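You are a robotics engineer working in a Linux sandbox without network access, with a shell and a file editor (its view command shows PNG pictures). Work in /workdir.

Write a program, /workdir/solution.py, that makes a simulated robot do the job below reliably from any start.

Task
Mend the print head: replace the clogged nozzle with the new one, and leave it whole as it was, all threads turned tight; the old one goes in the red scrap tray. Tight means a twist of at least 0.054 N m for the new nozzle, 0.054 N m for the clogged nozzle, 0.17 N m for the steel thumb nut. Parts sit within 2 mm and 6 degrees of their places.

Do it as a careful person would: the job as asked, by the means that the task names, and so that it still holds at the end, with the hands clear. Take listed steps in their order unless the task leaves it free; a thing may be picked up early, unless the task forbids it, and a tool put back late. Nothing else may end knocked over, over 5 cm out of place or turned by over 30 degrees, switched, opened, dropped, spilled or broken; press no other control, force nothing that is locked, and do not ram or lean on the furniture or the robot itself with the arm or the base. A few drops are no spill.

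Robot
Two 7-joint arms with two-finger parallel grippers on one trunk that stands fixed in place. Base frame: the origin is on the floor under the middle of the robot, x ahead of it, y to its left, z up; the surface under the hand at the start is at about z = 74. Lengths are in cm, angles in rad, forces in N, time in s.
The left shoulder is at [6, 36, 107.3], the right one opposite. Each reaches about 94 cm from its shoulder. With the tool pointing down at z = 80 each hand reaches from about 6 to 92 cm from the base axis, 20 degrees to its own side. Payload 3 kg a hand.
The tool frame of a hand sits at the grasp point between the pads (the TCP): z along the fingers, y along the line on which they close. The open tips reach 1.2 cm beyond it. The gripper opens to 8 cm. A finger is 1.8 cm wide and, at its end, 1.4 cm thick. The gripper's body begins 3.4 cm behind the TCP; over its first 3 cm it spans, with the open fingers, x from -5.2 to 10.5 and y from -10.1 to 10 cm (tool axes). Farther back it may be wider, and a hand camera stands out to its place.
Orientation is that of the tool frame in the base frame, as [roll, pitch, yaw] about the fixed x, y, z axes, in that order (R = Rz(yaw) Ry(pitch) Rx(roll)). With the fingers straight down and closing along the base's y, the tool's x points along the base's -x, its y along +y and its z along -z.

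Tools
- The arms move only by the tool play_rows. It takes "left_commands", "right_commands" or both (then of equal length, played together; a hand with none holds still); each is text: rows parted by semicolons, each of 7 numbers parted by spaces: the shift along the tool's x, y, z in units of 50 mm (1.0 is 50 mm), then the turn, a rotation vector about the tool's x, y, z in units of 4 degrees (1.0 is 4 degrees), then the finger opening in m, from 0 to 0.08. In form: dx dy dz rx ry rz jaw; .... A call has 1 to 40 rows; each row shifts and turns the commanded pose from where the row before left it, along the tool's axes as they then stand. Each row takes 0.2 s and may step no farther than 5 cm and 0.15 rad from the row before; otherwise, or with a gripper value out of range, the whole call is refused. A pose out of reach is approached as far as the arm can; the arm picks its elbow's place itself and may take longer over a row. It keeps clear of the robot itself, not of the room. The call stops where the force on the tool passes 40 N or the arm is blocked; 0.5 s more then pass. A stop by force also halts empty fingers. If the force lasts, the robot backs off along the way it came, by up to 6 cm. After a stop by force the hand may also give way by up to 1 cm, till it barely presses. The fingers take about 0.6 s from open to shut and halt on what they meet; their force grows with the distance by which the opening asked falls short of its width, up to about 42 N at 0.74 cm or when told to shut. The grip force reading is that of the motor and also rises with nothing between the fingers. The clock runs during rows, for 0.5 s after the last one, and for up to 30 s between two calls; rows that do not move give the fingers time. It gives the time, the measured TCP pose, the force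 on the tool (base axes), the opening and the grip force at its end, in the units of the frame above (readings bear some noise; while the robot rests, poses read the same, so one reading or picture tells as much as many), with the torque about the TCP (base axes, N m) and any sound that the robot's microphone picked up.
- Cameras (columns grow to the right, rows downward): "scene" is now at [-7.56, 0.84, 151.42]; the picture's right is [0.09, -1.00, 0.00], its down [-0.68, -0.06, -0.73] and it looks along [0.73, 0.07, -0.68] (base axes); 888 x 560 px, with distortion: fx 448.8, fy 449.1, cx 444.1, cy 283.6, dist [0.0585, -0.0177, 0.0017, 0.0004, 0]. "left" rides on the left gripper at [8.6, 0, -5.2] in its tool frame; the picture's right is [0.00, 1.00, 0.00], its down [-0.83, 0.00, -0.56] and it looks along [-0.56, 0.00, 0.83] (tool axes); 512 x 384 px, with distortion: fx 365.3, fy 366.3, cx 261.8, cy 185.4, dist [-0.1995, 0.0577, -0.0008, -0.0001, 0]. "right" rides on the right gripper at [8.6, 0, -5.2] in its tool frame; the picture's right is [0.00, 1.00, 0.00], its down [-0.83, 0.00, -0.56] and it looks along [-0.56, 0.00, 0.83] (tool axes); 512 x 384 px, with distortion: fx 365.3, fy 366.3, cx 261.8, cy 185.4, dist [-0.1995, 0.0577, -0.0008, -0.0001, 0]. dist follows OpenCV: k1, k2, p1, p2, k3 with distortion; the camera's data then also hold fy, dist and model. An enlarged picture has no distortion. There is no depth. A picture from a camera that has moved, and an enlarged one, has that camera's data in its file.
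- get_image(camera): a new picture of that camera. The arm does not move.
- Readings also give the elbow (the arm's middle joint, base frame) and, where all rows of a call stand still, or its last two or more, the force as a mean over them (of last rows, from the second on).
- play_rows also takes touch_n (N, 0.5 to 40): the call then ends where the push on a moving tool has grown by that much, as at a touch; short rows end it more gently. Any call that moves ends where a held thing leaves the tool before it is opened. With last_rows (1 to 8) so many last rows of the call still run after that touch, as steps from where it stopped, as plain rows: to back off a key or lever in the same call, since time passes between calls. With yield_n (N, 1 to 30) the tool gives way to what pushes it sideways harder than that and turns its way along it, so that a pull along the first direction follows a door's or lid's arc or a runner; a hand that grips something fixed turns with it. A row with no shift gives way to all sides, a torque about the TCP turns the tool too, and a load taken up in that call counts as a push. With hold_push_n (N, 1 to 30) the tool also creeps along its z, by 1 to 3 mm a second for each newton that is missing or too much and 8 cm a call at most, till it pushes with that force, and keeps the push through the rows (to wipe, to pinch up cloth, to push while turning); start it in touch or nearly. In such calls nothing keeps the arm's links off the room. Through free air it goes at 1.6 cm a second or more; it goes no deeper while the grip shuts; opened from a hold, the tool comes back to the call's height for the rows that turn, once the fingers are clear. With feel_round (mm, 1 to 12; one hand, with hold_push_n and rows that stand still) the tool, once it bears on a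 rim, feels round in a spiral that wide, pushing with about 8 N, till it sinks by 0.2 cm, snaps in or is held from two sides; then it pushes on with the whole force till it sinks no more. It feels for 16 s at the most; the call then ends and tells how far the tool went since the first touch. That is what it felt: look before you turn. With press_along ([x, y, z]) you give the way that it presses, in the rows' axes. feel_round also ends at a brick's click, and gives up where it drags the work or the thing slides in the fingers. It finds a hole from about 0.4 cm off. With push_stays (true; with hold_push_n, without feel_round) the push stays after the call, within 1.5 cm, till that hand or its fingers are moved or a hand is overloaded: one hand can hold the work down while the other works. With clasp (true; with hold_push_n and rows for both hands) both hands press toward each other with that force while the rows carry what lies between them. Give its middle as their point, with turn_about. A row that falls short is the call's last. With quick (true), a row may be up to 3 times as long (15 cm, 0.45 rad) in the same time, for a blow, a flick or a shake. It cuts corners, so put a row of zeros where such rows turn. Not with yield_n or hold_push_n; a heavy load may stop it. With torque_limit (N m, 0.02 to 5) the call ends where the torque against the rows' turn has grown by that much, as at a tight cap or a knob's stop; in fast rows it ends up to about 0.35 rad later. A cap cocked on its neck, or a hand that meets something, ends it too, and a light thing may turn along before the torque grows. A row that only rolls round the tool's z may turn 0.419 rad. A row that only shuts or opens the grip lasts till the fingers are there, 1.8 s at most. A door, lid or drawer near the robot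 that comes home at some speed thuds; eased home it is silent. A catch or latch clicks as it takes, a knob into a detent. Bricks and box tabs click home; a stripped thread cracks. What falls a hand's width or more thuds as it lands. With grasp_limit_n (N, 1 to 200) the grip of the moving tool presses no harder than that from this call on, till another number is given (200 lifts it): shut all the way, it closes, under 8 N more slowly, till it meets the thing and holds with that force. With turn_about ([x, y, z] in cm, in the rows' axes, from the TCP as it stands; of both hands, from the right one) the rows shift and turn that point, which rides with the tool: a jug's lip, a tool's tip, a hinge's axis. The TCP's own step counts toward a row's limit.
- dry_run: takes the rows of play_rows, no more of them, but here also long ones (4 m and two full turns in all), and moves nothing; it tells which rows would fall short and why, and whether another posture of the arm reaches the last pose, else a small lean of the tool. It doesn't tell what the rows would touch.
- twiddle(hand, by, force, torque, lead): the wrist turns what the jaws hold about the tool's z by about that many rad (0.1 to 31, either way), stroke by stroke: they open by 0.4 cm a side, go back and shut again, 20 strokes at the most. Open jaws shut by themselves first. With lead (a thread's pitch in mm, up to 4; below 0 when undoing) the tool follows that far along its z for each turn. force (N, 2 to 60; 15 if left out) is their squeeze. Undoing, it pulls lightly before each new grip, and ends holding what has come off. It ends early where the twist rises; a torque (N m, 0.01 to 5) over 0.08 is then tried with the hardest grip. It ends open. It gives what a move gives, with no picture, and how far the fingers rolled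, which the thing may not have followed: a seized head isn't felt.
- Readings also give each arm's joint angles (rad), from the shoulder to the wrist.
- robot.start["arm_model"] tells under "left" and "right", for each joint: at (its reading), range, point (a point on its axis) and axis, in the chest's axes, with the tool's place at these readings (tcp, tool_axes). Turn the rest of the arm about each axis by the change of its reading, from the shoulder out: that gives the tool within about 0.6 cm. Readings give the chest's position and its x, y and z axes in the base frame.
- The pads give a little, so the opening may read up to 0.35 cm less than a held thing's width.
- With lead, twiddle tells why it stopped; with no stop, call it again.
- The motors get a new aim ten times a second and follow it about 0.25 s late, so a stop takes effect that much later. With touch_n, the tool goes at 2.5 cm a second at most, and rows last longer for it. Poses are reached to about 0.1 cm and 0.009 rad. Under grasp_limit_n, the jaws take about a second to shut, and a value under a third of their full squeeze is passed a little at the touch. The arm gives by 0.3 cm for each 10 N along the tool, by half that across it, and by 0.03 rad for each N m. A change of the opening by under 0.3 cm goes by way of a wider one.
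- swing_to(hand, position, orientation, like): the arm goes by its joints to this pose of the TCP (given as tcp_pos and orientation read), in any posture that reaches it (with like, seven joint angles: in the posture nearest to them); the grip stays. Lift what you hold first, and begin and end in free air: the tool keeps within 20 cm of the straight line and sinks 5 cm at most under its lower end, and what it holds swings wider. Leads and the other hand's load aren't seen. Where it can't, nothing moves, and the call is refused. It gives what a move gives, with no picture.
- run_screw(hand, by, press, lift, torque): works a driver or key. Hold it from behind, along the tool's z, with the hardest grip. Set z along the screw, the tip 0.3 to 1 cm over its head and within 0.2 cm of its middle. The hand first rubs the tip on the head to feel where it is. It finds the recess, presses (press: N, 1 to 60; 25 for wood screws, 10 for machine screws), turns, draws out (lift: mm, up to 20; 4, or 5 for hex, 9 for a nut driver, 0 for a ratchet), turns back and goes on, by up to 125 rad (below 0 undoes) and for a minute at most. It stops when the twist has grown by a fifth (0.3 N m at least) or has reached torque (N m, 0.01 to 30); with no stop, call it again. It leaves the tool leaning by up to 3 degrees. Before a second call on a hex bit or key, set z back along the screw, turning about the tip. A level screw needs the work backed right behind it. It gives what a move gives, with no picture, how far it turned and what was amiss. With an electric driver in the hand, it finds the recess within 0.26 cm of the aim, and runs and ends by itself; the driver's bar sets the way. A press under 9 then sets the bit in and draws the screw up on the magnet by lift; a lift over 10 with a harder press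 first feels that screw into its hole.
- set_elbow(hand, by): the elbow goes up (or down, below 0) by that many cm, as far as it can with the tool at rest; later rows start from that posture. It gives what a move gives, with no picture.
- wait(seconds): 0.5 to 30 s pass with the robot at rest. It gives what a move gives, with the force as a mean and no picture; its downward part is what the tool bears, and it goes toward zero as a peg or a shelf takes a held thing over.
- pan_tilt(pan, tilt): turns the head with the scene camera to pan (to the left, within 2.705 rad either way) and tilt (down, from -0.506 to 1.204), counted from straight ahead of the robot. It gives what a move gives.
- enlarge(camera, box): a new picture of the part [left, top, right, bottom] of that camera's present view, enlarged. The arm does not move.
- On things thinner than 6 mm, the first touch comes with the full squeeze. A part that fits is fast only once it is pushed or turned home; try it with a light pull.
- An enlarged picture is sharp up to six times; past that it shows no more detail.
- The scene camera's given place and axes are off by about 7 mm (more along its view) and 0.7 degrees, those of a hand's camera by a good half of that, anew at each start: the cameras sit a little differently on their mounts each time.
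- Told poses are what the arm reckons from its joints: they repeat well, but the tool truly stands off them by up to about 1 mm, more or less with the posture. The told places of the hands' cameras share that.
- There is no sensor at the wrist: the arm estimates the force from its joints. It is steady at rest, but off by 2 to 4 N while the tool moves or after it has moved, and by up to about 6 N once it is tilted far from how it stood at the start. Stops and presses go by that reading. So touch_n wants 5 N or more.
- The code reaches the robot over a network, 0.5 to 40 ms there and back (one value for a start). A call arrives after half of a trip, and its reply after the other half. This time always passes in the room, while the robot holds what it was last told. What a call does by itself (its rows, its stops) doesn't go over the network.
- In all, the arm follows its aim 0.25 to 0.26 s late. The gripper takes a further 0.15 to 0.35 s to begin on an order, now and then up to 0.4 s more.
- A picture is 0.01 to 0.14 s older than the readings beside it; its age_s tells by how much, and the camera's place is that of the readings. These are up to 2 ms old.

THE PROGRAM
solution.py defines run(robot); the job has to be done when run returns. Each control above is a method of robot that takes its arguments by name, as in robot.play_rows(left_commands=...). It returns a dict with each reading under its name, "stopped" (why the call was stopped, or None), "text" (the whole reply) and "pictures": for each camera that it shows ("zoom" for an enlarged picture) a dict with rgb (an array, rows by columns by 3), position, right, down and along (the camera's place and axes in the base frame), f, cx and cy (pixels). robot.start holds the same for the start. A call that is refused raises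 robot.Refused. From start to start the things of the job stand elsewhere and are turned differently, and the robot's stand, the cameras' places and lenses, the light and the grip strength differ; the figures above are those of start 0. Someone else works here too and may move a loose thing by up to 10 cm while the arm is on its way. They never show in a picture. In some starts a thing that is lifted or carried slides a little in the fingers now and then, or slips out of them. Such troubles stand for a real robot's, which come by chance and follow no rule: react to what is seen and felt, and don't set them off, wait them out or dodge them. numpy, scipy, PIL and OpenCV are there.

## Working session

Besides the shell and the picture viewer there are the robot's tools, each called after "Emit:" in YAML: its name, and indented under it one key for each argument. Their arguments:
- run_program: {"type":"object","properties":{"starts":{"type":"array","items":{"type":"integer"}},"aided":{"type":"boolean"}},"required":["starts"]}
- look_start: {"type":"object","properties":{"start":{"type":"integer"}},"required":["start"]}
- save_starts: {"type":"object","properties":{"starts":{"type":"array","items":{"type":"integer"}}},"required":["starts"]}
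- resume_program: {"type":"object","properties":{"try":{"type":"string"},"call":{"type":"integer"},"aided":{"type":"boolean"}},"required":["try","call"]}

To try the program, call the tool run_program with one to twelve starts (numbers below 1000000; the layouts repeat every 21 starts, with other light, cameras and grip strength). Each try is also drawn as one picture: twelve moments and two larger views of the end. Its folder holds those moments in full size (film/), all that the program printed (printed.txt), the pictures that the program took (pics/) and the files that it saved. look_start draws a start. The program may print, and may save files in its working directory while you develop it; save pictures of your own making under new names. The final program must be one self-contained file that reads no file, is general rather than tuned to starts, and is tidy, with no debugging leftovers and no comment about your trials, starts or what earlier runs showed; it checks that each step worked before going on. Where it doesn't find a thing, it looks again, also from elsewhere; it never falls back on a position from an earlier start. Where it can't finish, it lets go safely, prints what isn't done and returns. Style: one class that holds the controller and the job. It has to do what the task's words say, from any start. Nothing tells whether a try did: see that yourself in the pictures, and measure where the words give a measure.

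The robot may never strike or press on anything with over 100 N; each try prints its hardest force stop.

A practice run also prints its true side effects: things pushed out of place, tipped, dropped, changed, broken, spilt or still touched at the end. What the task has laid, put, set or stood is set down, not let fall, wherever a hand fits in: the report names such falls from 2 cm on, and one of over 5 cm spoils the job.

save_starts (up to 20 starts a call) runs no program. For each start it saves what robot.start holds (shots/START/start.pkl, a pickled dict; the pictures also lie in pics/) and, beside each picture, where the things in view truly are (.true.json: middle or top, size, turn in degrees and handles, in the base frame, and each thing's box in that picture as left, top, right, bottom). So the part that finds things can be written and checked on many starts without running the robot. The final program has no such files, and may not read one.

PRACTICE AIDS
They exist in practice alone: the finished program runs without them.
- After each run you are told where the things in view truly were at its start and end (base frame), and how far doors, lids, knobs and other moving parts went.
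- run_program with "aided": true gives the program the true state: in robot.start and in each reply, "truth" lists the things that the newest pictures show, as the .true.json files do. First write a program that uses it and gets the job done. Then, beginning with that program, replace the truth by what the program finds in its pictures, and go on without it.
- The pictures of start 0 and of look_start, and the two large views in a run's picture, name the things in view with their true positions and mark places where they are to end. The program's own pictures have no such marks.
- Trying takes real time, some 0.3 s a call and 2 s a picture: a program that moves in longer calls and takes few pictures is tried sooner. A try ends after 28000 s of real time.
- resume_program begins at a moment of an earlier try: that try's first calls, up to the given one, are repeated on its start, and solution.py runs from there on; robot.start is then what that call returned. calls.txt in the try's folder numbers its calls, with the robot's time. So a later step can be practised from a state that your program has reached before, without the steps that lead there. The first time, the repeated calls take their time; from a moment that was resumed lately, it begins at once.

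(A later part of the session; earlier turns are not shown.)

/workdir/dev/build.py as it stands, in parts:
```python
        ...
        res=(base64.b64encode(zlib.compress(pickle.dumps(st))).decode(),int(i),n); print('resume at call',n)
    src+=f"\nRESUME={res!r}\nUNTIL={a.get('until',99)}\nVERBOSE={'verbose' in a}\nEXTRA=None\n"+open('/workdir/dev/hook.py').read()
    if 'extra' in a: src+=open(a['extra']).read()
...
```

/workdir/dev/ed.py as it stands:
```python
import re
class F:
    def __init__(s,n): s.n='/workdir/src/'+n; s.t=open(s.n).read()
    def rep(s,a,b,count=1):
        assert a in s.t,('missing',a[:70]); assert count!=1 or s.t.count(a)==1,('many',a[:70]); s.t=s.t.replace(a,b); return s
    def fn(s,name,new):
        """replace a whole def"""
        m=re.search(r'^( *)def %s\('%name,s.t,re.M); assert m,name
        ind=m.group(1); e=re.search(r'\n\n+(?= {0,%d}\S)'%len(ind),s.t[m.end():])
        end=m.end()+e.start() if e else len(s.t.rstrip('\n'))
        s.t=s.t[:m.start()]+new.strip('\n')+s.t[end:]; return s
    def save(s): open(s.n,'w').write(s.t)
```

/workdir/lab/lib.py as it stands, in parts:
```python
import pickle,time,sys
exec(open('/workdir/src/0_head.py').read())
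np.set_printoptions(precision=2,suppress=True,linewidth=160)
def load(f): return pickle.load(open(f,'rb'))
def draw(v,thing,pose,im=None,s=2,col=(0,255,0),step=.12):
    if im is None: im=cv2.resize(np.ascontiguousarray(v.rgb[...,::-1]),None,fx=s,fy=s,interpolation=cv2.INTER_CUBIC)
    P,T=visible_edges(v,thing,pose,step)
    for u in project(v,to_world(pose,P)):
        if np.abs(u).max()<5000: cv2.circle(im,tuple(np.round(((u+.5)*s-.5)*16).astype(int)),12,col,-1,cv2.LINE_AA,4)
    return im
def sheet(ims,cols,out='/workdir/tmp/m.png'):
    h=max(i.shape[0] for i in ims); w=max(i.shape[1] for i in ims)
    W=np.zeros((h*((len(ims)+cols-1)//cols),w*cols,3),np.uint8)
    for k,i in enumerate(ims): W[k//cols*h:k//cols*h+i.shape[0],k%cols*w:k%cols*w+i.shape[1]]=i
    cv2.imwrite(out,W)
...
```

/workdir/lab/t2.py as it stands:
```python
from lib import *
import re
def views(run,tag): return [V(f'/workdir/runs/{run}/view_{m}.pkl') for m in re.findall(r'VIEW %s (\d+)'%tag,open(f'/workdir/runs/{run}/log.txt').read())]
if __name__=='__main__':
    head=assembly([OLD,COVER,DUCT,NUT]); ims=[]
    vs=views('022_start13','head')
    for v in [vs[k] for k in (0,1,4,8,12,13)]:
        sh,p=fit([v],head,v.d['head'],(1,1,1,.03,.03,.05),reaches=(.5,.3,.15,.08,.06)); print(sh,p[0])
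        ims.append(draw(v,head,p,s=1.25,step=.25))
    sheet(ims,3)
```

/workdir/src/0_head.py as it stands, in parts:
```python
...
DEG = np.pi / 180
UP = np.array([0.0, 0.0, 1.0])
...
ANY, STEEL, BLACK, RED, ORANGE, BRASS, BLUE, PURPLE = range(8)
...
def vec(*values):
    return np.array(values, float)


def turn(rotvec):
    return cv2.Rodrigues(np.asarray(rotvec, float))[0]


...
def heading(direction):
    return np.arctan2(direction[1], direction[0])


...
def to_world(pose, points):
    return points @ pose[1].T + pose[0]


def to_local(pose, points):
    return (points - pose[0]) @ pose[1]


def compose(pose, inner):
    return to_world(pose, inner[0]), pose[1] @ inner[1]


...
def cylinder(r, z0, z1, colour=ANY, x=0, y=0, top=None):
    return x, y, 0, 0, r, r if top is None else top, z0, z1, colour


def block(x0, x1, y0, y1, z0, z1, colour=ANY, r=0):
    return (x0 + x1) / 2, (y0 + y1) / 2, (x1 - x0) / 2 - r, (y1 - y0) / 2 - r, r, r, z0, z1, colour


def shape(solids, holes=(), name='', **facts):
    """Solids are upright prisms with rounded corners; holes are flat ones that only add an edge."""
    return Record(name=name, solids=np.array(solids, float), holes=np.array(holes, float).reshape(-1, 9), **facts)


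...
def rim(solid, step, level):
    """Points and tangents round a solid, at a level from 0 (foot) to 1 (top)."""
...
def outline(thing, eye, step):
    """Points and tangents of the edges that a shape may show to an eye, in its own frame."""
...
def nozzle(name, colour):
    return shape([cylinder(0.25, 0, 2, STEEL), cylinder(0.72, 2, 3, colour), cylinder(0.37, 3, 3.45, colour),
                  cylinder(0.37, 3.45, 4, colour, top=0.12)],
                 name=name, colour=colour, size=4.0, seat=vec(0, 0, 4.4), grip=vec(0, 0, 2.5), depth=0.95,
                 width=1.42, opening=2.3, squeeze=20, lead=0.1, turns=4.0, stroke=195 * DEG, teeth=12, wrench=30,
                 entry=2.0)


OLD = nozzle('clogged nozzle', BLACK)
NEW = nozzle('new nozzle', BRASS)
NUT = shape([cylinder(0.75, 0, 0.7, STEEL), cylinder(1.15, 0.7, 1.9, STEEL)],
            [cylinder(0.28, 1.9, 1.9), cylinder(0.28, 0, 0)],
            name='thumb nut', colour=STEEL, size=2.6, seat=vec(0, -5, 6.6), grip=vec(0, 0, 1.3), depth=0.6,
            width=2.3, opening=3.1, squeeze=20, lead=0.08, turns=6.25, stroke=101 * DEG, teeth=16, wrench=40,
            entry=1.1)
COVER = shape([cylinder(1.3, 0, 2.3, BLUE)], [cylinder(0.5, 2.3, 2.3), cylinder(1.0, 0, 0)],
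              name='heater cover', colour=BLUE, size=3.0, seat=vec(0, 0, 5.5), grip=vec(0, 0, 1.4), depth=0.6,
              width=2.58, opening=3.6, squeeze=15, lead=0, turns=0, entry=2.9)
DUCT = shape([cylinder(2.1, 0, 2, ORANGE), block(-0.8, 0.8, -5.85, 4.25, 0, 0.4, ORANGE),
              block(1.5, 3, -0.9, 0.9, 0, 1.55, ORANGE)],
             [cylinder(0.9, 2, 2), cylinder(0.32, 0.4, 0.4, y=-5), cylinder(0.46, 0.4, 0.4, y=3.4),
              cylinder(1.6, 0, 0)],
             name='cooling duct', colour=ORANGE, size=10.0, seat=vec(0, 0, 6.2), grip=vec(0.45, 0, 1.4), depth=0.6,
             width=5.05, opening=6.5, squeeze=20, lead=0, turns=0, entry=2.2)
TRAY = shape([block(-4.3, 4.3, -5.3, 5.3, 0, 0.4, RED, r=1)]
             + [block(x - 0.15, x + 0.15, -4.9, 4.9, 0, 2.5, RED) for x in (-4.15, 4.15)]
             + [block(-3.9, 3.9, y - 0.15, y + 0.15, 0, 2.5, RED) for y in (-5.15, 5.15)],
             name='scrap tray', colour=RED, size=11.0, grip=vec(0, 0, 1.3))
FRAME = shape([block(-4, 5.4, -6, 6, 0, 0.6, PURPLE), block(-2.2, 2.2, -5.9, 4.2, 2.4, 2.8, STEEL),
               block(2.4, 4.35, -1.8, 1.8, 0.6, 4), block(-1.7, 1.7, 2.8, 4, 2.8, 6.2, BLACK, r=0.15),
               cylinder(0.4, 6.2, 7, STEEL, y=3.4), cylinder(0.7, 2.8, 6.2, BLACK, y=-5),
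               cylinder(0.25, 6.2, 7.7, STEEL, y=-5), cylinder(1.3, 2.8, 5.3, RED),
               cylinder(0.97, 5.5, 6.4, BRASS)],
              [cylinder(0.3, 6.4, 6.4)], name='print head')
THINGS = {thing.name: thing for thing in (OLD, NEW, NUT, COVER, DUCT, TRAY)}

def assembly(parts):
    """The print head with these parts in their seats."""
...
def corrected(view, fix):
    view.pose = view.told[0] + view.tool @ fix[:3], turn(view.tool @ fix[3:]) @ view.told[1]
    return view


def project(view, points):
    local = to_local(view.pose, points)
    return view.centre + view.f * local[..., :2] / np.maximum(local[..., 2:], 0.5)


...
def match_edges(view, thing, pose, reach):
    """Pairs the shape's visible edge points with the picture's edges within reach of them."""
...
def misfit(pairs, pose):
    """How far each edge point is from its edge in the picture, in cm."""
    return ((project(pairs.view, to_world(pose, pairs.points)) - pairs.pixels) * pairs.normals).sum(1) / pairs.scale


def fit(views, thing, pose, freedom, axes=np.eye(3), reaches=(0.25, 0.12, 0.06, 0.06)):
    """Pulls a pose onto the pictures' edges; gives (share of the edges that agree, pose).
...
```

View /workdir/tmp/m.png

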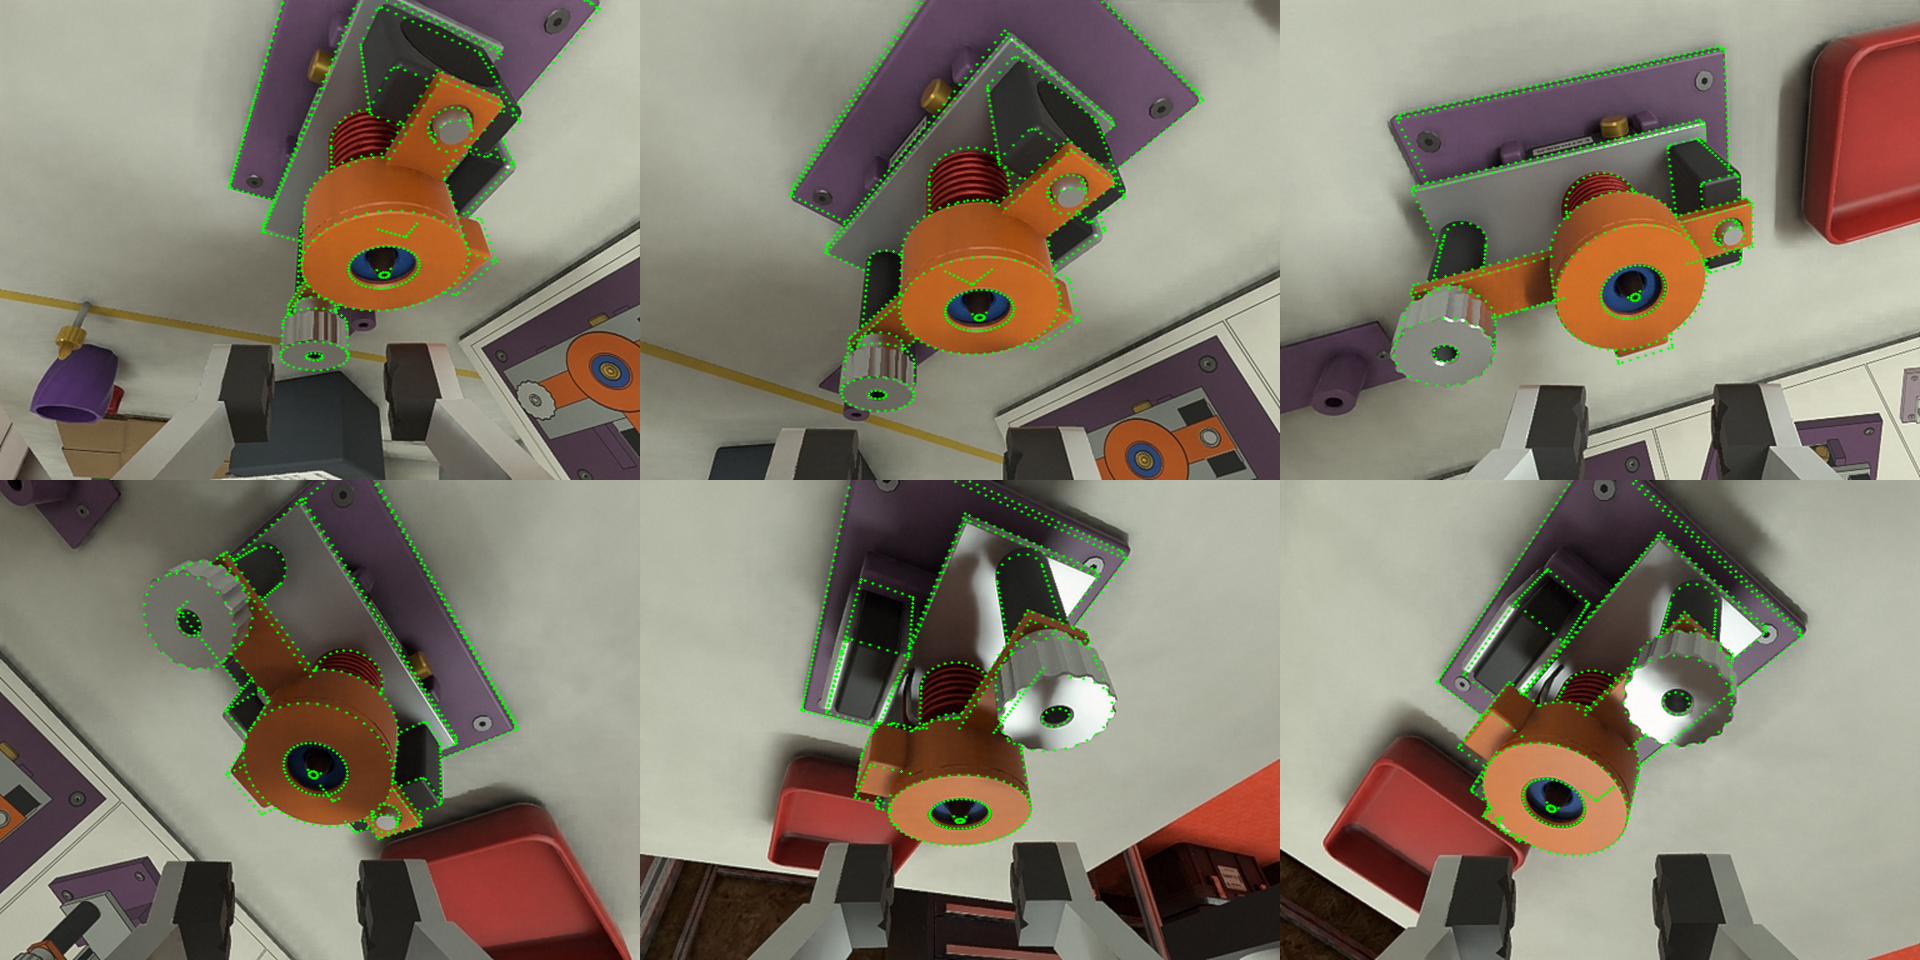

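```bash
cd /workdir/lab && cat > bundle.py <<'E'
from lib import *
from t2 import views
from scipy.sparse import lil_matrix
_ve=visible_edges
def match(v,thing,pose,reach):
    pr=match_edges(v,thing,pose,reach)
    if pr is None: return None
    rows=np.vstack([thing.solids,thing.holes]); eye=to_local(pose,v.pose[0]); step=min(thing.size/30,.2)
    allp=[];idx=[]
    for k,r in enumerate(rows):
        P=outline(shape([r]),eye,step)[0] if k<len(thing.solids) else rim(r,step/2,1)[0]
        allp.append(P); idx+=[k]*len(P)
    from scipy.spatial import cKDTree
    pr.k=np.array(idx)[cKDTree(np.vstack(allp)).query(pr.points)[1]]
    R=rows[pr.k]; d=pr.points[:,:2]-R[:,:2]; c=np.clip(d,-R[:,2:4],R[:,2:4])
    pr.s=c/np.maximum(R[:,2:4],1e-9); n=d-c; pr.n=n/(np.linalg.norm(n,axis=1)[:,None]+1e-12)
    pr.l=(pr.points[:,2]-R[:,6])/np.maximum(R[:,7]-R[:,6],1e-9); pr.l[pr.k>=len(thing.solids)]=1
    return pr
def pts(pr,rows):
    R=rows[pr.k]; r=R[:,4]+pr.l*(R[:,5]-R[:,4])
    return np.c_[R[:,:2]+pr.s*R[:,2:4]+r[:,None]*pr.n,R[:,6]+pr.l*(R[:,7]-R[:,6])]
def show(rows):
    for k,r in enumerate(rows):
        if r[2]>0 or r[3]>0: print(k,'block x %.2f %.2f y %.2f %.2f z %.2f %.2f r %.2f'%(r[0]-r[2]-r[4],r[0]+r[2]+r[4],r[1]-r[3]-r[4],r[1]+r[3]+r[4],r[6],r[7],r[4]))
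        else: print(k,'cyl r %.3f %.3f z %.2f %.2f at %.2f %.2f'%(r[4],r[5],r[6],r[7],r[0],r[1]))
def bundle(groups,thing,cams,poses,fixed=(),reaches=(.3,.2,.1,.06),freecam=True,freef=True,prior=.2,zfree=.05):
    rows0=np.vstack([thing.solids,thing.holes]); ns=len(thing.solids); free=[]
    for k,r in enumerate(rows0):
        blk=r[2]>0 or r[3]>0
        cols=[[0],[1],[2],[3]] if blk else ([[0],[1]] if abs(r[0])+abs(r[1])>0 else [])+([[4,5]] if r[4]==r[5] else [[4],[5]])
        cols+=[[6],[7]] if k<ns else [[6,7]]
        free+=[(k,c) for c in cols if (k,c[0]) not in fixed]
    G=len(groups); x=np.r_[np.concatenate([np.r_[c,0,p] for c,p in zip(cams,poses)]),np.zeros(len(free))]; x0=x.copy()
    def model(x):
        rows=rows0.copy()
        for (k,c),d in zip(free,x[11*G:]): rows[k,c]+=d
        return rows
    def setg(x,g):
        for v in groups[g]: corrected(v,x[11*g:11*g+6]); v.f=v.d['f']*(1+x[11*g+6])
        return x[11*g+7:11*g+10],turn(x[11*g+10]*UP)
    for reach in reaches:
        rows=model(x); th=Record(**dict(vars(thing),solids=rows[:ns],holes=rows[ns:])); F=[]
        for g in range(G):
            pose=setg(x,g); F.append([p for p in (match(v,th,pose,reach) for v in groups[g]) if p])
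        def res(x):
            rows=model(x); out=[]
            for g in range(G):
                pose=setg(x,g)
                for p in F[g]: p.points=pts(p,rows); out.append(p.weight*misfit(p,pose)/(reach/4))
            e=np.concatenate(out); e=np.sign(e)*np.sqrt(np.log1p(e*e))
            sc=np.tile(np.r_[[.5 if freecam else 1e-5]*3,[.01 if freecam else 1e-7]*3,.02 if freef else 1e-7,1,1,zfree,.1],G)
            return np.r_[e,(x[:11*G]-x0[:11*G])/sc,x[11*G:]/prior*3]
        x=least_squares(res,x,x_scale='jac',max_nfev=8).x; e=res(x)
        print(reach,np.mean(e**2).round(3),flush=True)
    for g in range(G): y=x[11*g:11*g+11]; print('cam',y[:3],y[3:6]/DEG,'f %.4f'%y[6],'pose',y[7:10],'%.2f'%(y[10]/DEG))
    rows=model(x); show(rows)
    return x,Record(**dict(vars(thing),solids=rows[:ns],holes=rows[ns:]))
RUNS=['022_start3','022_start13','022_start18','022_start19']
if __name__=='__main__':
    groups=[views(r,'head') for r in RUNS]
    head=assembly([OLD,COVER,DUCT,NUT])
    head.solids[0]=block(-4,5.4,-6.8,6,0,.6,PURPLE)
    cams=[g[0].d['fix'] for g in groups]; poses=[np.r_[g[0].d['head'][0][:2],74,heading(g[0].d['head'][1][:,0])] for g in groups]
    cams[2]=cams[2]*[1,1,1,1,1,0]; poses[2][3]=0
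    x,th=bundle(groups,head,cams,poses,fixed=[(0,6),(18,0)],reaches=(.45,.3,.2,.1,.06))
    pickle.dump((x,th),open('b1.pkl','wb'))
E
time python3 bundle.py
```

```text
0.45 0.408
0.3 0.417
0.2 0.473
0.1 0.881
0.06 1.352
cam [ 0.52 -0.1  -0.41] [-0.06  0.07 -0.24] f -0.0057 pose [76.01 -4.03 74.24] 0.18
cam [-0.04 -0.09 -0.28] [-0.53  0.51 -0.05] f -0.0054 pose [76.05  1.06 74.19] 0.09
cam [-1.03  0.35  0.74] [-0.2  -0.03 -0.06] f -0.0031 pose [76.05 10.94 74.3 ] -0.05
cam [ 0.32  0.05 -0.14] [-0.15  0.24 -0.27] f -0.0048 pose [74.27 -2.18 74.3 ] 45.01
0 block x -4.03 5.43 y -6.47 6.24 z 0.00 0.08 r 0.00
1 block x -2.20 2.22 y -5.83 4.27 z 2.25 2.45 r 0.00
2 block x 2.28 4.17 y -1.77 1.73 z 0.33 3.75 r 0.00
3 block x -1.66 1.67 y 2.82 4.18 z 2.68 5.85 r 0.15
4 cyl r 0.331 0.331 z 6.20 6.67 at -0.00 3.51
5 cyl r 0.784 0.784 z 2.57 5.93 at -0.00 -5.02
6 cyl r 0.250 0.250 z 6.20 7.70 at -0.00 -5.00
7 cyl r 1.388 1.388 z 2.75 5.20 at 0.00 0.00
8 cyl r 0.970 0.970 z 5.50 6.40 at 0.00 0.00
9 cyl r 0.250 0.250 z 4.40 6.40 at 0.00 0.00
10 cyl r 0.720 0.720 z 6.40 7.40 at 0.00 0.00
11 cyl r 0.370 0.370 z 7.40 7.85 at 0.00 0.00
12 cyl r 0.317 0.132 z 7.82 8.19 at 0.00 0.00
13 cyl r 1.621 1.621 z 5.39 7.80 at 0.00 0.00
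14 cyl r 2.095 2.095 z 6.00 7.94 at 0.00 0.00
15 block x -0.79 0.80 y -5.79 4.30 z 5.99 6.35 r 0.00
16 block x 1.50 2.98 y -0.86 0.85 z 6.03 7.30 r 0.00
17 cyl r 0.808 0.808 z 6.42 7.30 at 0.00 -5.02
18 cyl r 1.182 1.182 z 7.21 8.23 at 0.00 -5.01
19 cyl r 0.300 0.300 z 6.40 6.40 at 0.00 0.00
20 cyl r 0.500 0.500 z 7.80 7.80 at 0.00 0.00
21 cyl r 1.000 1.000 z 5.50 5.50 at 0.00 0.00
22 cyl r 0.885 0.885 z 8.13 8.13 at 0.00 0.00
23 cyl r 0.320 0.320 z 6.60 6.60 at -0.00 -5.00
24 cyl r 0.433 0.433 z 6.34 6.34 at 0.03 3.47
25 cyl r 1.600 1.600 z 6.20 6.20 at 0.00 0.00
26 cyl r 0.277 0.277 z 8.21 8.21 at -0.00 -5.01
27 cyl r 0.280 0.280 z 6.60 6.60 at 0.00 -5.00
real	2m40.647s
user	2m53.226s
sys	0m16.062s
```

```bash
cd /workdir/lab && cat > t3.py <<'E'
from bundle import *
x,th=load('b1.pkl'); g=1
vs=views(RUNS[g],'head')
for v in vs: corrected(v,x[11*g:11*g+6]); v.f=v.d['f']*(1+x[11*g+6])
pose=np.r_[x[11*g+7:11*g+9],74],turn(x[11*g+10]*UP)
def ortho(v,z,s=28,x0=-6,x1=7,y0=-8.5,y1=7.5):
    X,Y=np.meshgrid(np.arange(x1,x0,-1/s),np.arange(y1,y0,-1/s),indexing='ij')
    im=cv2.remap(v.rgb[...,::-1].copy(),np.float32(project(v,to_world(pose,np.stack([X,Y,0*X+z],-1)))),None,cv2.INTER_LINEAR)
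    im=np.uint8(255*(im/255)**.7)
    for a in range(x0,x1+1):
        for b in range(int(y0),int(y1)+1): cv2.circle(im,(int((y1-b)*s),int((x1-a)*s)),2 if a==0 or b==0 else 1,(0,255,0),-1)
    return im
sheet([ortho(vs[k],.6) for k in (3,7,11,14,15,19)],3)
E
python3 t3.py
```

```text
(no output)
```

View /workdir/tmp/m.png

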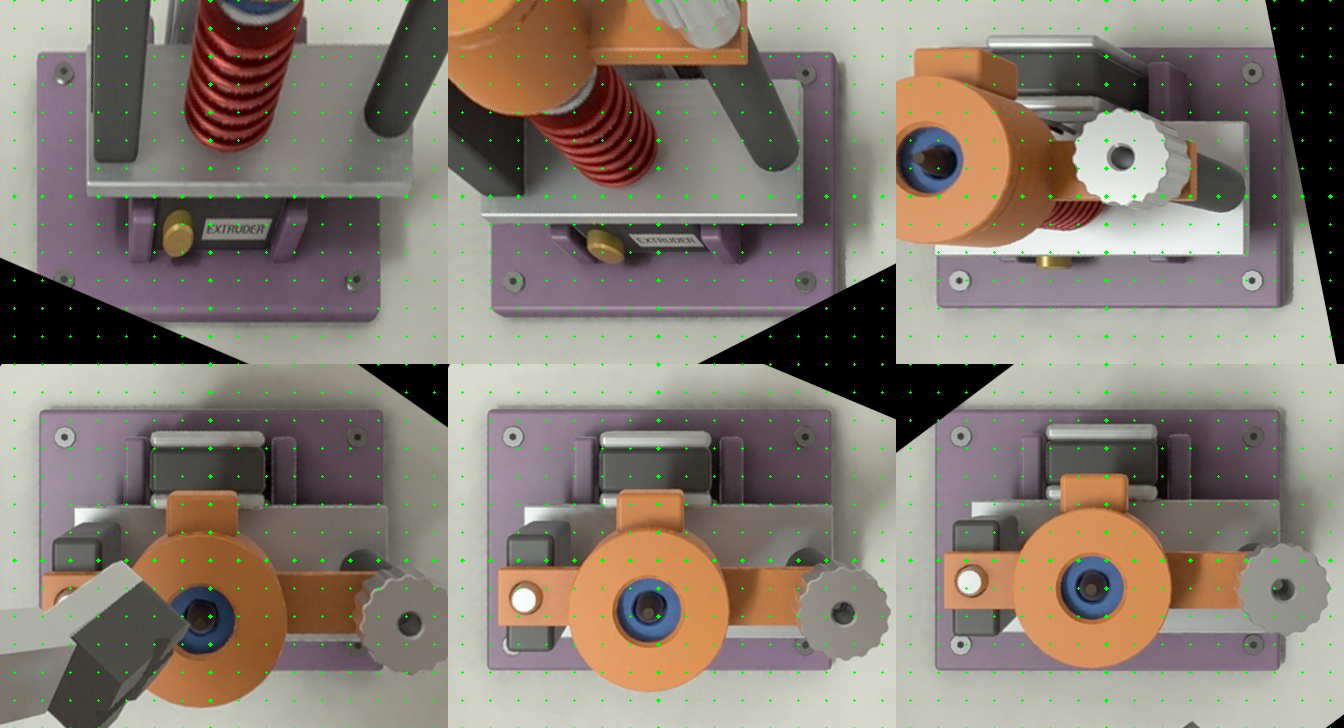

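```bash
cd /workdir/dev && cat > /tmp/e.py <<'E'
import sys; sys.path.insert(0,'/workdir/dev')
from ed import F
h=F('0_head.py')
a=h.t.index("FRAME = shape("); b=h.t.index("THINGS = ")
h.t=h.t[:a]+'''FRAME = shape([block(-3.95, 5.35, -6.1, 6.1, 0, 0.6, PURPLE, r=0.2), block(-2.2, 2.2, -5.85, 4.25, 2.45, 2.75, STEEL),
               block(2.3, 4.2, -1.75, 1.75, 0.6, 4), block(-1.67, 1.67, 2.82, 4.18, 2.75, 6.15, BLACK, r=0.15),
               cylinder(0.33, 6.2, 6.92, STEEL, y=3.5), cylinder(0.78, 2.75, 6.2, BLACK, y=-5),
               cylinder(0.25, 6.2, 7.7, STEEL, y=-5), cylinder(1.35, 2.9, 5.3, RED),
               cylinder(0.97, 5.5, 6.4, BRASS), block(-2, 4.1, 2.2, 2.8, 0.6, 2.1, PURPLE),
               block(-2, 4.1, -2.8, -2.2, 0.6, 2.1, PURPLE)],
              [cylinder(0.3, 6.4, 6.4)], name='print head')
'''+h.t[b:]
h.rep("[cylinder(0.75, 0, 0.7, STEEL), cylinder(1.15, 0.7, 1.9, STEEL)]","[cylinder(0.8, 0, 0.85, STEEL), cylinder(1.18, 0.85, 1.9, STEEL)]")
h.rep("block(-0.8, 0.8, -5.85, 4.25, 0, 0.4, ORANGE)","block(-0.8, 0.8, -5.8, 4.3, 0, 0.4, ORANGE)").rep("block(1.5, 3, -0.9, 0.9, 0, 1.55, ORANGE)","block(1.5, 3, -0.86, 0.86, 0, 1.35, ORANGE)").rep("cylinder(0.46, 0.4, 0.4, y=3.4)","cylinder(0.43, 0.4, 0.4, y=3.5)")
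h.save()
E
python3 /tmp/e.py; cd ../lab; sed -i '/head.solids\[0\]=block/d; s/fixed=\[(0,6),(18,0)\],reaches=(.45,.3,.2,.1,.06)/fixed=[(0,6),(0,7),(20,0),(16,7),(15,4),(15,6),(15,7)],reaches=(.25,.15,.1,.06),zfree=.01,prior=.1/' bundle.py
sed -i 's/^    cams\[2\]=cams.*/    xx=load("b1.pkl")[0]; cams=[xx[11*g:11*g+6] for g in range(4)]; poses=[np.r_[xx[11*g+7:11*g+9],74,xx[11*g+10]] for g in range(4)]/; s/open(.b1.pkl.,.wb.)/open("b2.pkl","wb")/' bundle.py; time python3 bundle.py
```

```text
0.25 0.457
0.15 0.602
0.1 0.922
0.06 1.449
cam [ 0.5  -0.11 -0.34] [-0.12  0.03 -0.2 ] f -0.0078 pose [76.02 -4.04 73.94] 0.10
cam [-0.02 -0.07 -0.27] [-0.49  0.44  0.03] f -0.0027 pose [76.05  1.05 73.92] 0.07
cam [-1.    0.37  0.75] [-0.19 -0.17  0.01] f 0.0010 pose [76.05 10.94 74.02] -0.12
cam [ 0.33  0.04 -0.12] [-0.19  0.14 -0.25] f -0.0013 pose [74.27 -2.18 74.01] 44.95
0 block x -3.96 5.36 y -6.17 6.16 z 0.00 0.60 r 0.20
1 block x -2.19 2.21 y -5.81 4.28 z 2.53 2.75 r 0.00
2 block x 2.28 4.15 y -1.76 1.70 z 0.60 4.04 r 0.00
3 block x -1.66 1.67 y 2.82 4.17 z 2.97 6.13 r 0.15
4 cyl r 0.330 0.330 z 6.20 6.95 at -0.00 3.50
5 cyl r 0.782 0.782 z 2.86 6.20 at -0.00 -5.00
6 cyl r 0.250 0.250 z 6.20 7.70 at -0.00 -5.00
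7 cyl r 1.382 1.382 z 3.04 5.46 at 0.00 0.00
8 cyl r 0.970 0.970 z 5.50 6.40 at 0.00 0.00
9 block x -1.90 4.15 y 2.19 2.85 z 0.58 2.02 r 0.00
10 block x -1.93 4.29 y -2.92 -2.15 z 0.82 1.95 r 0.00
11 cyl r 0.250 0.250 z 4.40 6.40 at 0.00 0.00
12 cyl r 0.720 0.720 z 6.40 7.40 at 0.00 0.00
13 cyl r 0.370 0.370 z 7.40 7.85 at 0.00 0.00
14 cyl r 0.428 0.131 z 7.88 8.46 at 0.00 0.00
15 cyl r 1.300 1.300 z 5.50 7.80 at 0.00 0.00
16 cyl r 2.092 2.092 z 6.28 8.20 at 0.00 0.00
17 block x -0.79 0.79 y -5.78 4.29 z 6.27 6.63 r 0.00
18 block x 1.50 2.97 y -0.86 0.85 z 6.30 7.58 r 0.00
19 cyl r 0.802 0.802 z 6.69 7.45 at 0.00 -5.01
20 cyl r 1.181 1.181 z 7.49 8.50 at 0.00 -5.00
21 cyl r 0.300 0.300 z 6.40 6.40 at 0.00 0.00
22 cyl r 0.500 0.500 z 7.80 7.80 at 0.00 0.00
23 cyl r 1.000 1.000 z 5.50 5.50 at 0.00 0.00
24 cyl r 0.832 0.832 z 8.13 8.13 at 0.00 0.00
25 cyl r 0.320 0.320 z 6.60 6.60 at -0.00 -5.00
26 cyl r 0.443 0.443 z 6.60 6.60 at 0.04 3.50
27 cyl r 1.600 1.600 z 6.20 6.20 at 0.00 0.00
28 cyl r 0.277 0.277 z 8.48 8.48 at -0.00 -5.00
29 cyl r 0.280 0.280 z 6.60 6.60 at 0.00 -5.00
real	2m42.540s
user	2m48.406s
sys	0m16.494s
```

```bash
cd /workdir/dev && cat > /tmp/e.py <<'E'
import sys; sys.path.insert(0,'/workdir/dev')
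from ed import F
h=F('0_head.py')
a=h.t.index("FRAME = shape("); b=h.t.index("THINGS = ")
h.t=h.t[:a]+'''FRAME = shape([block(-3.96, 5.36, -6.16, 6.16, 0, 0.6, PURPLE, r=0.2), block(-2.2, 2.2, -5.8, 4.28, 2.5, 2.75, STEEL),
               block(2.28, 4.17, -1.75, 1.75, 0.6, 4), block(-1.67, 1.67, 2.82, 4.18, 2.75, 6.13, BLACK, r=0.15),
               cylinder(0.33, 6.2, 6.95, STEEL, y=3.5), cylinder(0.78, 2.8, 6.2, BLACK, y=-5),
               cylinder(0.25, 6.2, 7.7, STEEL, y=-5), cylinder(1.38, 3, 5.3, RED),
               cylinder(0.97, 5.5, 6.4, BRASS), block(-1.9, 4.2, 2.18, 2.88, 0.6, 2, PURPLE),
               block(-1.9, 4.2, -2.88, -2.18, 0.6, 2, PURPLE)],
              [cylinder(0.3, 6.4, 6.4)], name='print head')
'''+h.t[b:]
h.rep("cylinder(0.9, 2, 2)","cylinder(0.87, 2, 2)").rep("cylinder(2.1, 0, 2, ORANGE)","cylinder(2.09, 0, 2, ORANGE)").rep("block(1.5, 3, -0.86, 0.86, 0, 1.35, ORANGE)","block(1.5, 2.97, -0.86, 0.86, 0, 1.37, ORANGE)")
h.save()
E
python3 /tmp/e.py; cd ../lab; cat > t4.py <<'E'
from bundle import *
x=load('b2.pkl')[0]; cams=[x[11*g:11*g+6] for g in range(4)]
ims=[]
for tag,thing in (('new',NEW),('tray',TRAY)):
    groups=[views(r,tag) for r in RUNS]; poses=[]
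    for g,vs in enumerate(groups):
        for v in vs: corrected(v,cams[g])
        p=vs[0].d['lies'][thing.name]; t=tr(vs[0].d['truth'].values(),'new' if tag=='new' else 'tray')
        p=np.r_[t.get('centre',t.get('top'))[:2],x[11*g+9]],p[1]
        sh,p=fit(vs,thing,p,(.3,.3,0,0,0,.1*(tag=='tray')),reaches=(.4,.25,.12,.06)); print(sh,p[0],t.get('centre'))
        poses.append(np.r_[p[0],heading(p[1][:,0])])
    y,th=bundle(groups,thing,cams,poses,fixed=[(0,6)],reaches=(.25,.15,.1,.06),freecam=False,freef=False,zfree=.001)
    pickle.dump((y,th),open(f'b_{tag}.pkl','wb'))
    p=y[7:10],turn(y[10]*UP)
    ims+=[draw(v,th,p,s=.9,step=.12 if tag=='new' else .4) for v in groups[0][:(6 if tag=='new' else 2)]]
sheet(ims,4)
E
time python3 t4.py
```

```text
0.6484375 [ 71.4  -13.84  73.94] [71.4, -13.8, 76.0]
0.5834797891036907 [ 65.15 -19.81  73.92] [65.1, -19.9, 76.0]
0.6034934497816594 [68.77 19.79 74.02] [68.7, 19.8, 76.0]
0.7213973799126637 [68.66 -8.4  74.01] [68.6, -8.4, 76.0]
0.25 0.393
0.15 0.477
0.1 0.596
0.06 0.621
cam [ 0.5  -0.11 -0.34] [-0.12  0.03 -0.2 ] f -0.0000 pose [ 71.38 -13.84  73.94] -3.81
cam [-0.02 -0.07 -0.27] [-0.49  0.44  0.03] f -0.0000 pose [ 65.16 -19.82  73.92] 1.18
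cam [-1.    0.37  0.75] [-0.19 -0.17  0.01] f 0.0000 pose [68.76 19.8  74.02] 1.88
cam [ 0.33  0.04 -0.12] [-0.19  0.14 -0.25] f -0.0000 pose [68.65 -8.39 74.01] 3.50
0 cyl r 0.243 0.243 z 0.00 1.92 at 0.00 0.00
1 cyl r 0.729 0.729 z 2.20 3.11 at 0.00 0.00
2 cyl r 0.344 0.344 z 3.16 3.45 at 0.00 0.00
3 cyl r 0.369 0.140 z 3.56 4.05 at 0.00 0.00
0.5541501976284585 [77.02 11.5  73.94] [77.0, 11.5, 75.2]
0.5410607356715141 [77.04 16.52 73.92] [77.0, 16.5, 75.2]
0.42745302713987476 [77.06 26.46 74.02] [77.0, 26.5, 75.2]
0.47637603507062837 [64.01  9.54 74.01] [64.0, 9.5, 75.2]
0.25 0.543
0.15 0.45
0.1 0.679
0.06 1.06
cam [ 0.5  -0.11 -0.34] [-0.12  0.03 -0.2 ] f 0.0000 pose [77.03 11.44 73.95] 0.12
cam [-0.02 -0.07 -0.27] [-0.49  0.44  0.03] f -0.0000 pose [77.03 16.49 73.91] -0.04
cam [-1.    0.37  0.75] [-0.19 -0.17  0.01] f -0.0000 pose [77.07 26.47 74.02] -0.24
cam [ 0.33  0.04 -0.12] [-0.19  0.14 -0.25] f 0.0000 pose [64.01  9.54 74.01] 42.57
0 block x -4.28 4.41 y -5.23 5.34 z 0.00 0.20 r 1.00
1 block x -4.30 -4.19 y -4.84 4.90 z 0.03 2.48 r 0.00
2 block x 4.09 4.26 y -4.97 4.98 z -0.04 2.56 r 0.00
3 block x -3.94 3.82 y -5.34 -5.17 z 0.36 2.55 r 0.00
4 block x -3.90 4.01 y 5.06 5.26 z 0.05 2.57 r 0.00
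real	0m23.034s
user	0m31.565s
sys	0m0.192s
```

View /workdir/tmp/m.png

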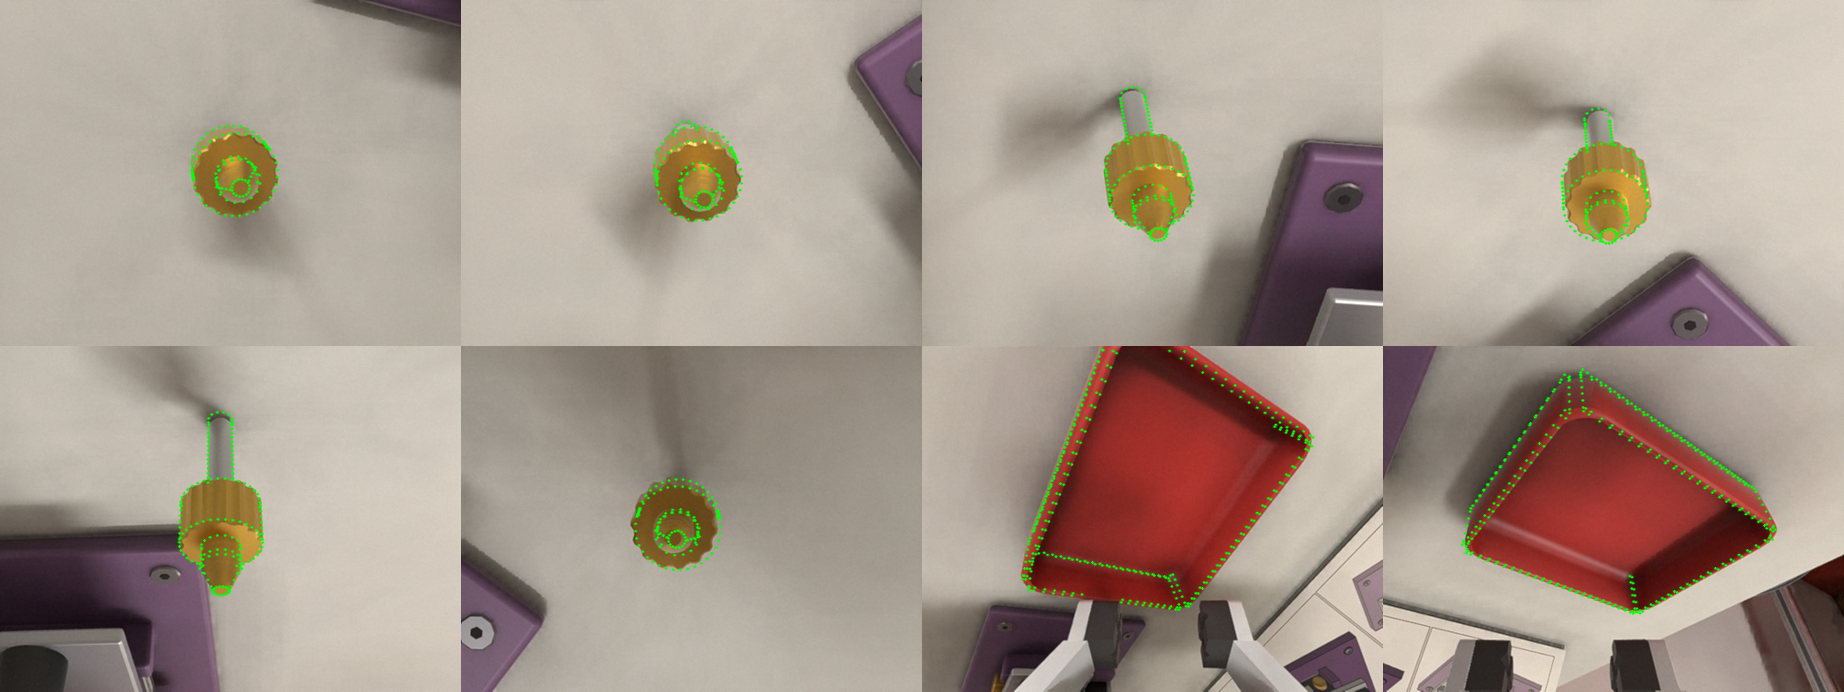

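```bash
cd /workdir/dev && cat > /tmp/e.py <<'E'
import sys; sys.path.insert(0,'/workdir/dev')
from ed import F
h=F('0_head.py')
h.rep('''[cylinder(0.25, 0, 2, STEEL), cylinder(0.72, 2, 3, colour), cylinder(0.37, 3, 3.45, colour),
                  cylinder(0.37, 3.45, 4, colour, top=0.12)]''','''[cylinder(0.245, 0, 2.18, STEEL), cylinder(0.73, 2.18, 3.09, colour),
                  cylinder(0.36, 3.09, 3.5, colour), cylinder(0.36, 3.5, 4.02, colour, top=0.13)]''')
h.rep("grip=vec(0, 0, 2.5), depth=0.95","grip=vec(0, 0, 2.63), depth=0.85")
h.save()
E
python3 /tmp/e.py; cd ../lab; cat > t5.py <<'E'
from bundle import *
x=load('b2.pkl')[0]; cams=[x[11*g:11*g+6] for g in range(4)]; y=load('b_new.pkl')[0]
def teeth(v,c,r):
    a=np.arange(360)*DEG; P=c+np.linspace(r-.08,r+.03,6)[:,None,None]*np.c_[np.cos(a),np.sin(a),0*a]
    s=cv2.remap(v.tone,np.float32(project(v,P)),None,cv2.INTER_LINEAR).mean(0); F=np.abs(np.fft.rfft(s,axis=0)).sum(1); return 8+F[8:30].argmax()
for g in range(2):
    print([teeth(corrected(v,cams[g]),y[11*g+7:11*g+10]+3.09*UP,.72) for v in views(RUNS[g],'new')])
    print([teeth(corrected(v,cams[g]),to_world((x[11*g+7:11*g+10],turn(x[11*g+10]*UP)),vec(0,-5,8.5)),1.17) for v in views(RUNS[g],'head')])
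ims=[]
for run in ('021_start1','021_start5','021_start12'):
    for f in sorted(glob.glob(f'../runs/{run}/view_*.pkl'),key=lambda f:int(f.split('_')[-1][:-4])):
        d=load(f)
        if d['who']=='set_in' and d['held'].part.name in('new nozzle','thumb nut'):
            v=V(f); head=assembly([THINGS[n] for n in d['mounted']]); sh,p=fit([v],head,d['head'],(.1,.1,0,0,0,.02))
            ims.append(draw(v,head,p,s=1.1,step=.15))
sheet(ims[:6],3)
E
time python3 t5.py
```

```text
[np.int64(14), np.int64(14), np.int64(13), np.int64(14), np.int64(14), np.int64(13), np.int64(14), np.int64(14)]
[np.int64(9), np.int64(8), np.int64(9), np.int64(14), np.int64(11), np.int64(11), np.int64(14), np.int64(13), np.int64(16), np.int64(14), np.int64(14), np.int64(16), np.int64(15), np.int64(17), np.int64(15), np.int64(11), np.int64(11), np.int64(12), np.int64(15), np.int64(16)]
[np.int64(8), np.int64(17), np.int64(16), np.int64(14), np.int64(13), np.int64(14), np.int64(12), np.int64(17)]
[np.int64(14), np.int64(14), np.int64(8), np.int64(13), np.int64(14), np.int64(18), np.int64(8), np.int64(14), np.int64(14), np.int64(15), np.int64(16), np.int64(16), np.int64(16), np.int64(15), np.int64(17), np.int64(17), np.int64(17), np.int64(15), np.int64(16), np.int64(15)]
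real	0m3.829s
user	0m3.379s
sys	0m0.553s
```

View /workdir/tmp/m.png

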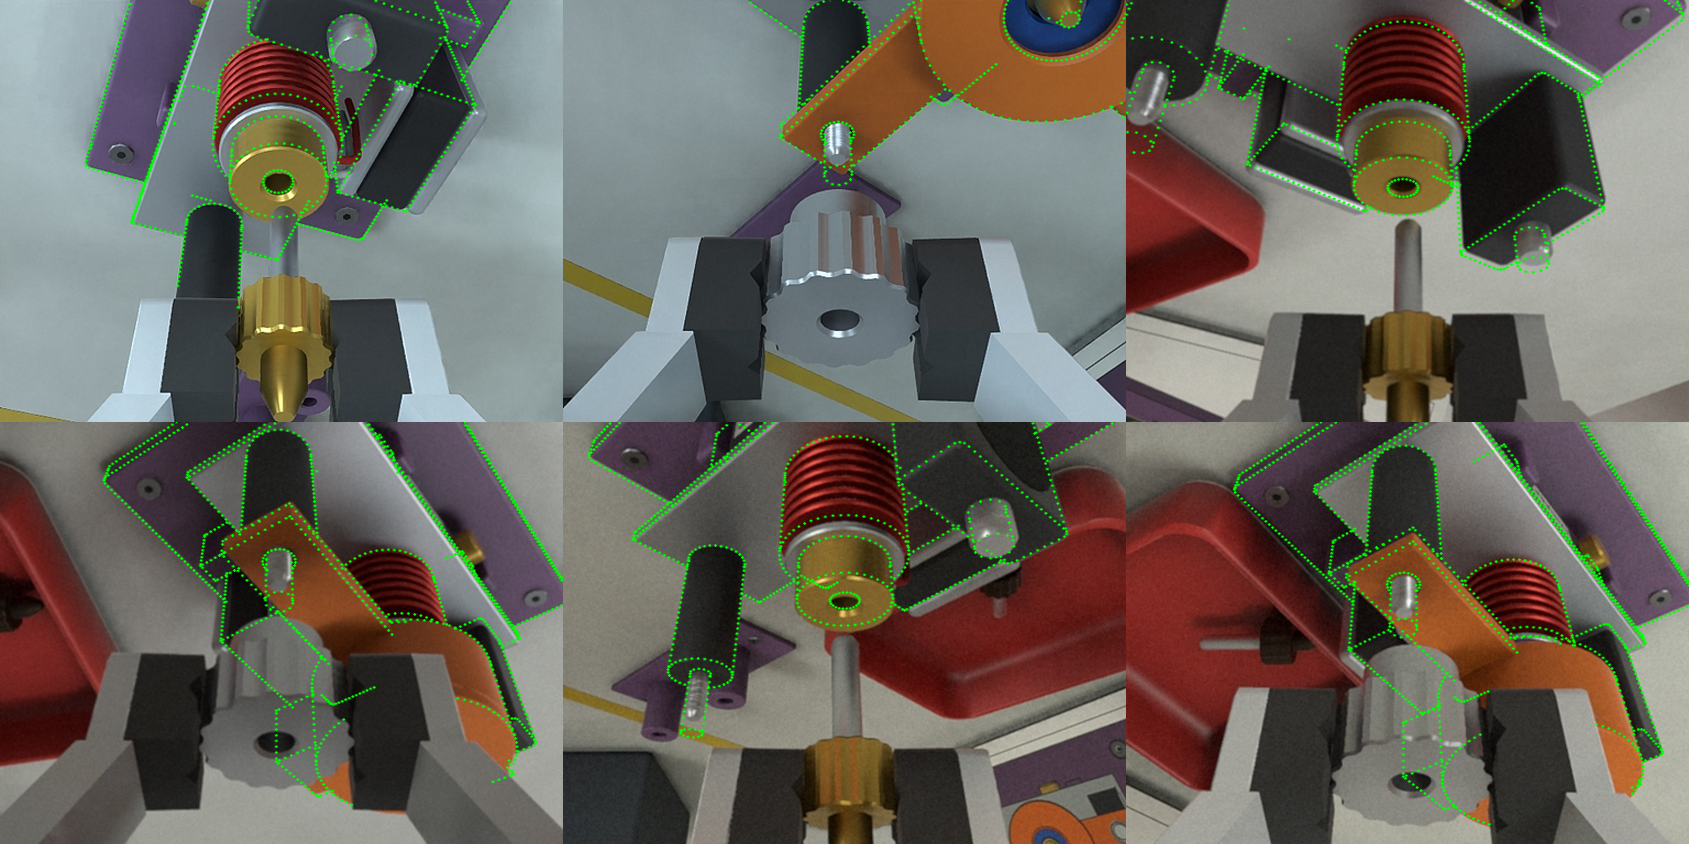

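```bash
cd /workdir/lab; cat > t6.py <<'E'
from bundle import *
import bundle as B
groups=[];poses=[];cams=[]
rows=[list(r) for r in FRAME.solids]; rows[6]=cylinder(.23,6.2,7.35,STEEL,y=-5); rows[8]=cylinder(.98,5.5,6.5,BRASS); rows[7]=cylinder(1.38,3,5.2,RED); rows.append(cylinder(1.3,5.25,5.5,STEEL))
th=shape(rows,[cylinder(.3,6.5,6.5)],name='h',size=6,grip=vec(0,0,7))
for run in glob.glob('../runs/02[01]_start*'):
    for f in sorted(glob.glob(f'{run}/view_*.pkl')):
        d=load(f)
        if d['who']=='set_in' and d['held'].part.name in('new nozzle',) and len(groups)<10 and not any(g[0].run==run for g in groups[-2:-1]):
            v=V(f); v.run=run; h=d['hand'] if 'hand' in d else d['camera']
            tool=vec(*d['now'][h+'_tcp_pos']),v.tool; v.blockers=v.blockers+[(shape([cylinder(.6,-.5,2),cylinder(1,2,4)]),compose(tool,d['held'].pose))]
            sh,p=fit([v],th,d['head'],(.2,.2,0,0,0,.04)); groups.append([v]); cams.append(d['fix']); poses.append(np.r_[p[0],heading(p[1][:,0])])
fixed=[(k,c) for k in (0,1,2,3,4,9,10) for c in range(8)]+[(5,c) for c in (0,1,4,6)]+[(6,0),(6,1)]
print(len(groups))
y,th=bundle(groups,th,cams,poses,fixed=fixed,reaches=(.2,.12,.06),freef=False,zfree=.1,prior=.15)
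E
time python3 t6.py | grep -v "^cam"
```

```text
8
0.2 0.496
0.12 0.486
0.06 0.81
0 block x -3.96 5.36 y -6.16 6.16 z 0.00 0.60 r 0.20
1 block x -2.20 2.20 y -5.80 4.28 z 2.50 2.75 r 0.00
2 block x 2.28 4.17 y -1.75 1.75 z 0.60 4.00 r 0.00
3 block x -1.67 1.67 y 2.82 4.18 z 2.75 6.13 r 0.15
4 cyl r 0.330 0.330 z 6.20 6.95 at 0.00 3.50
5 cyl r 0.780 0.780 z 2.80 6.22 at 0.00 -5.00
6 cyl r 0.240 0.240 z 6.27 7.28 at 0.00 -5.00
7 cyl r 1.386 1.386 z 2.98 5.04 at 0.00 0.00
8 cyl r 0.996 0.996 z 5.56 6.48 at 0.00 0.00
9 block x -1.90 4.20 y 2.18 2.88 z 0.60 2.00 r 0.00
10 block x -1.90 4.20 y -2.88 -2.18 z 0.60 2.00 r 0.00
11 cyl r 1.244 1.244 z 5.32 5.48 at 0.00 0.00
12 cyl r 0.282 0.282 z 6.45 6.45 at 0.00 0.00
real	0m10.045s
user	0m12.061s
sys	0m0.815s
```

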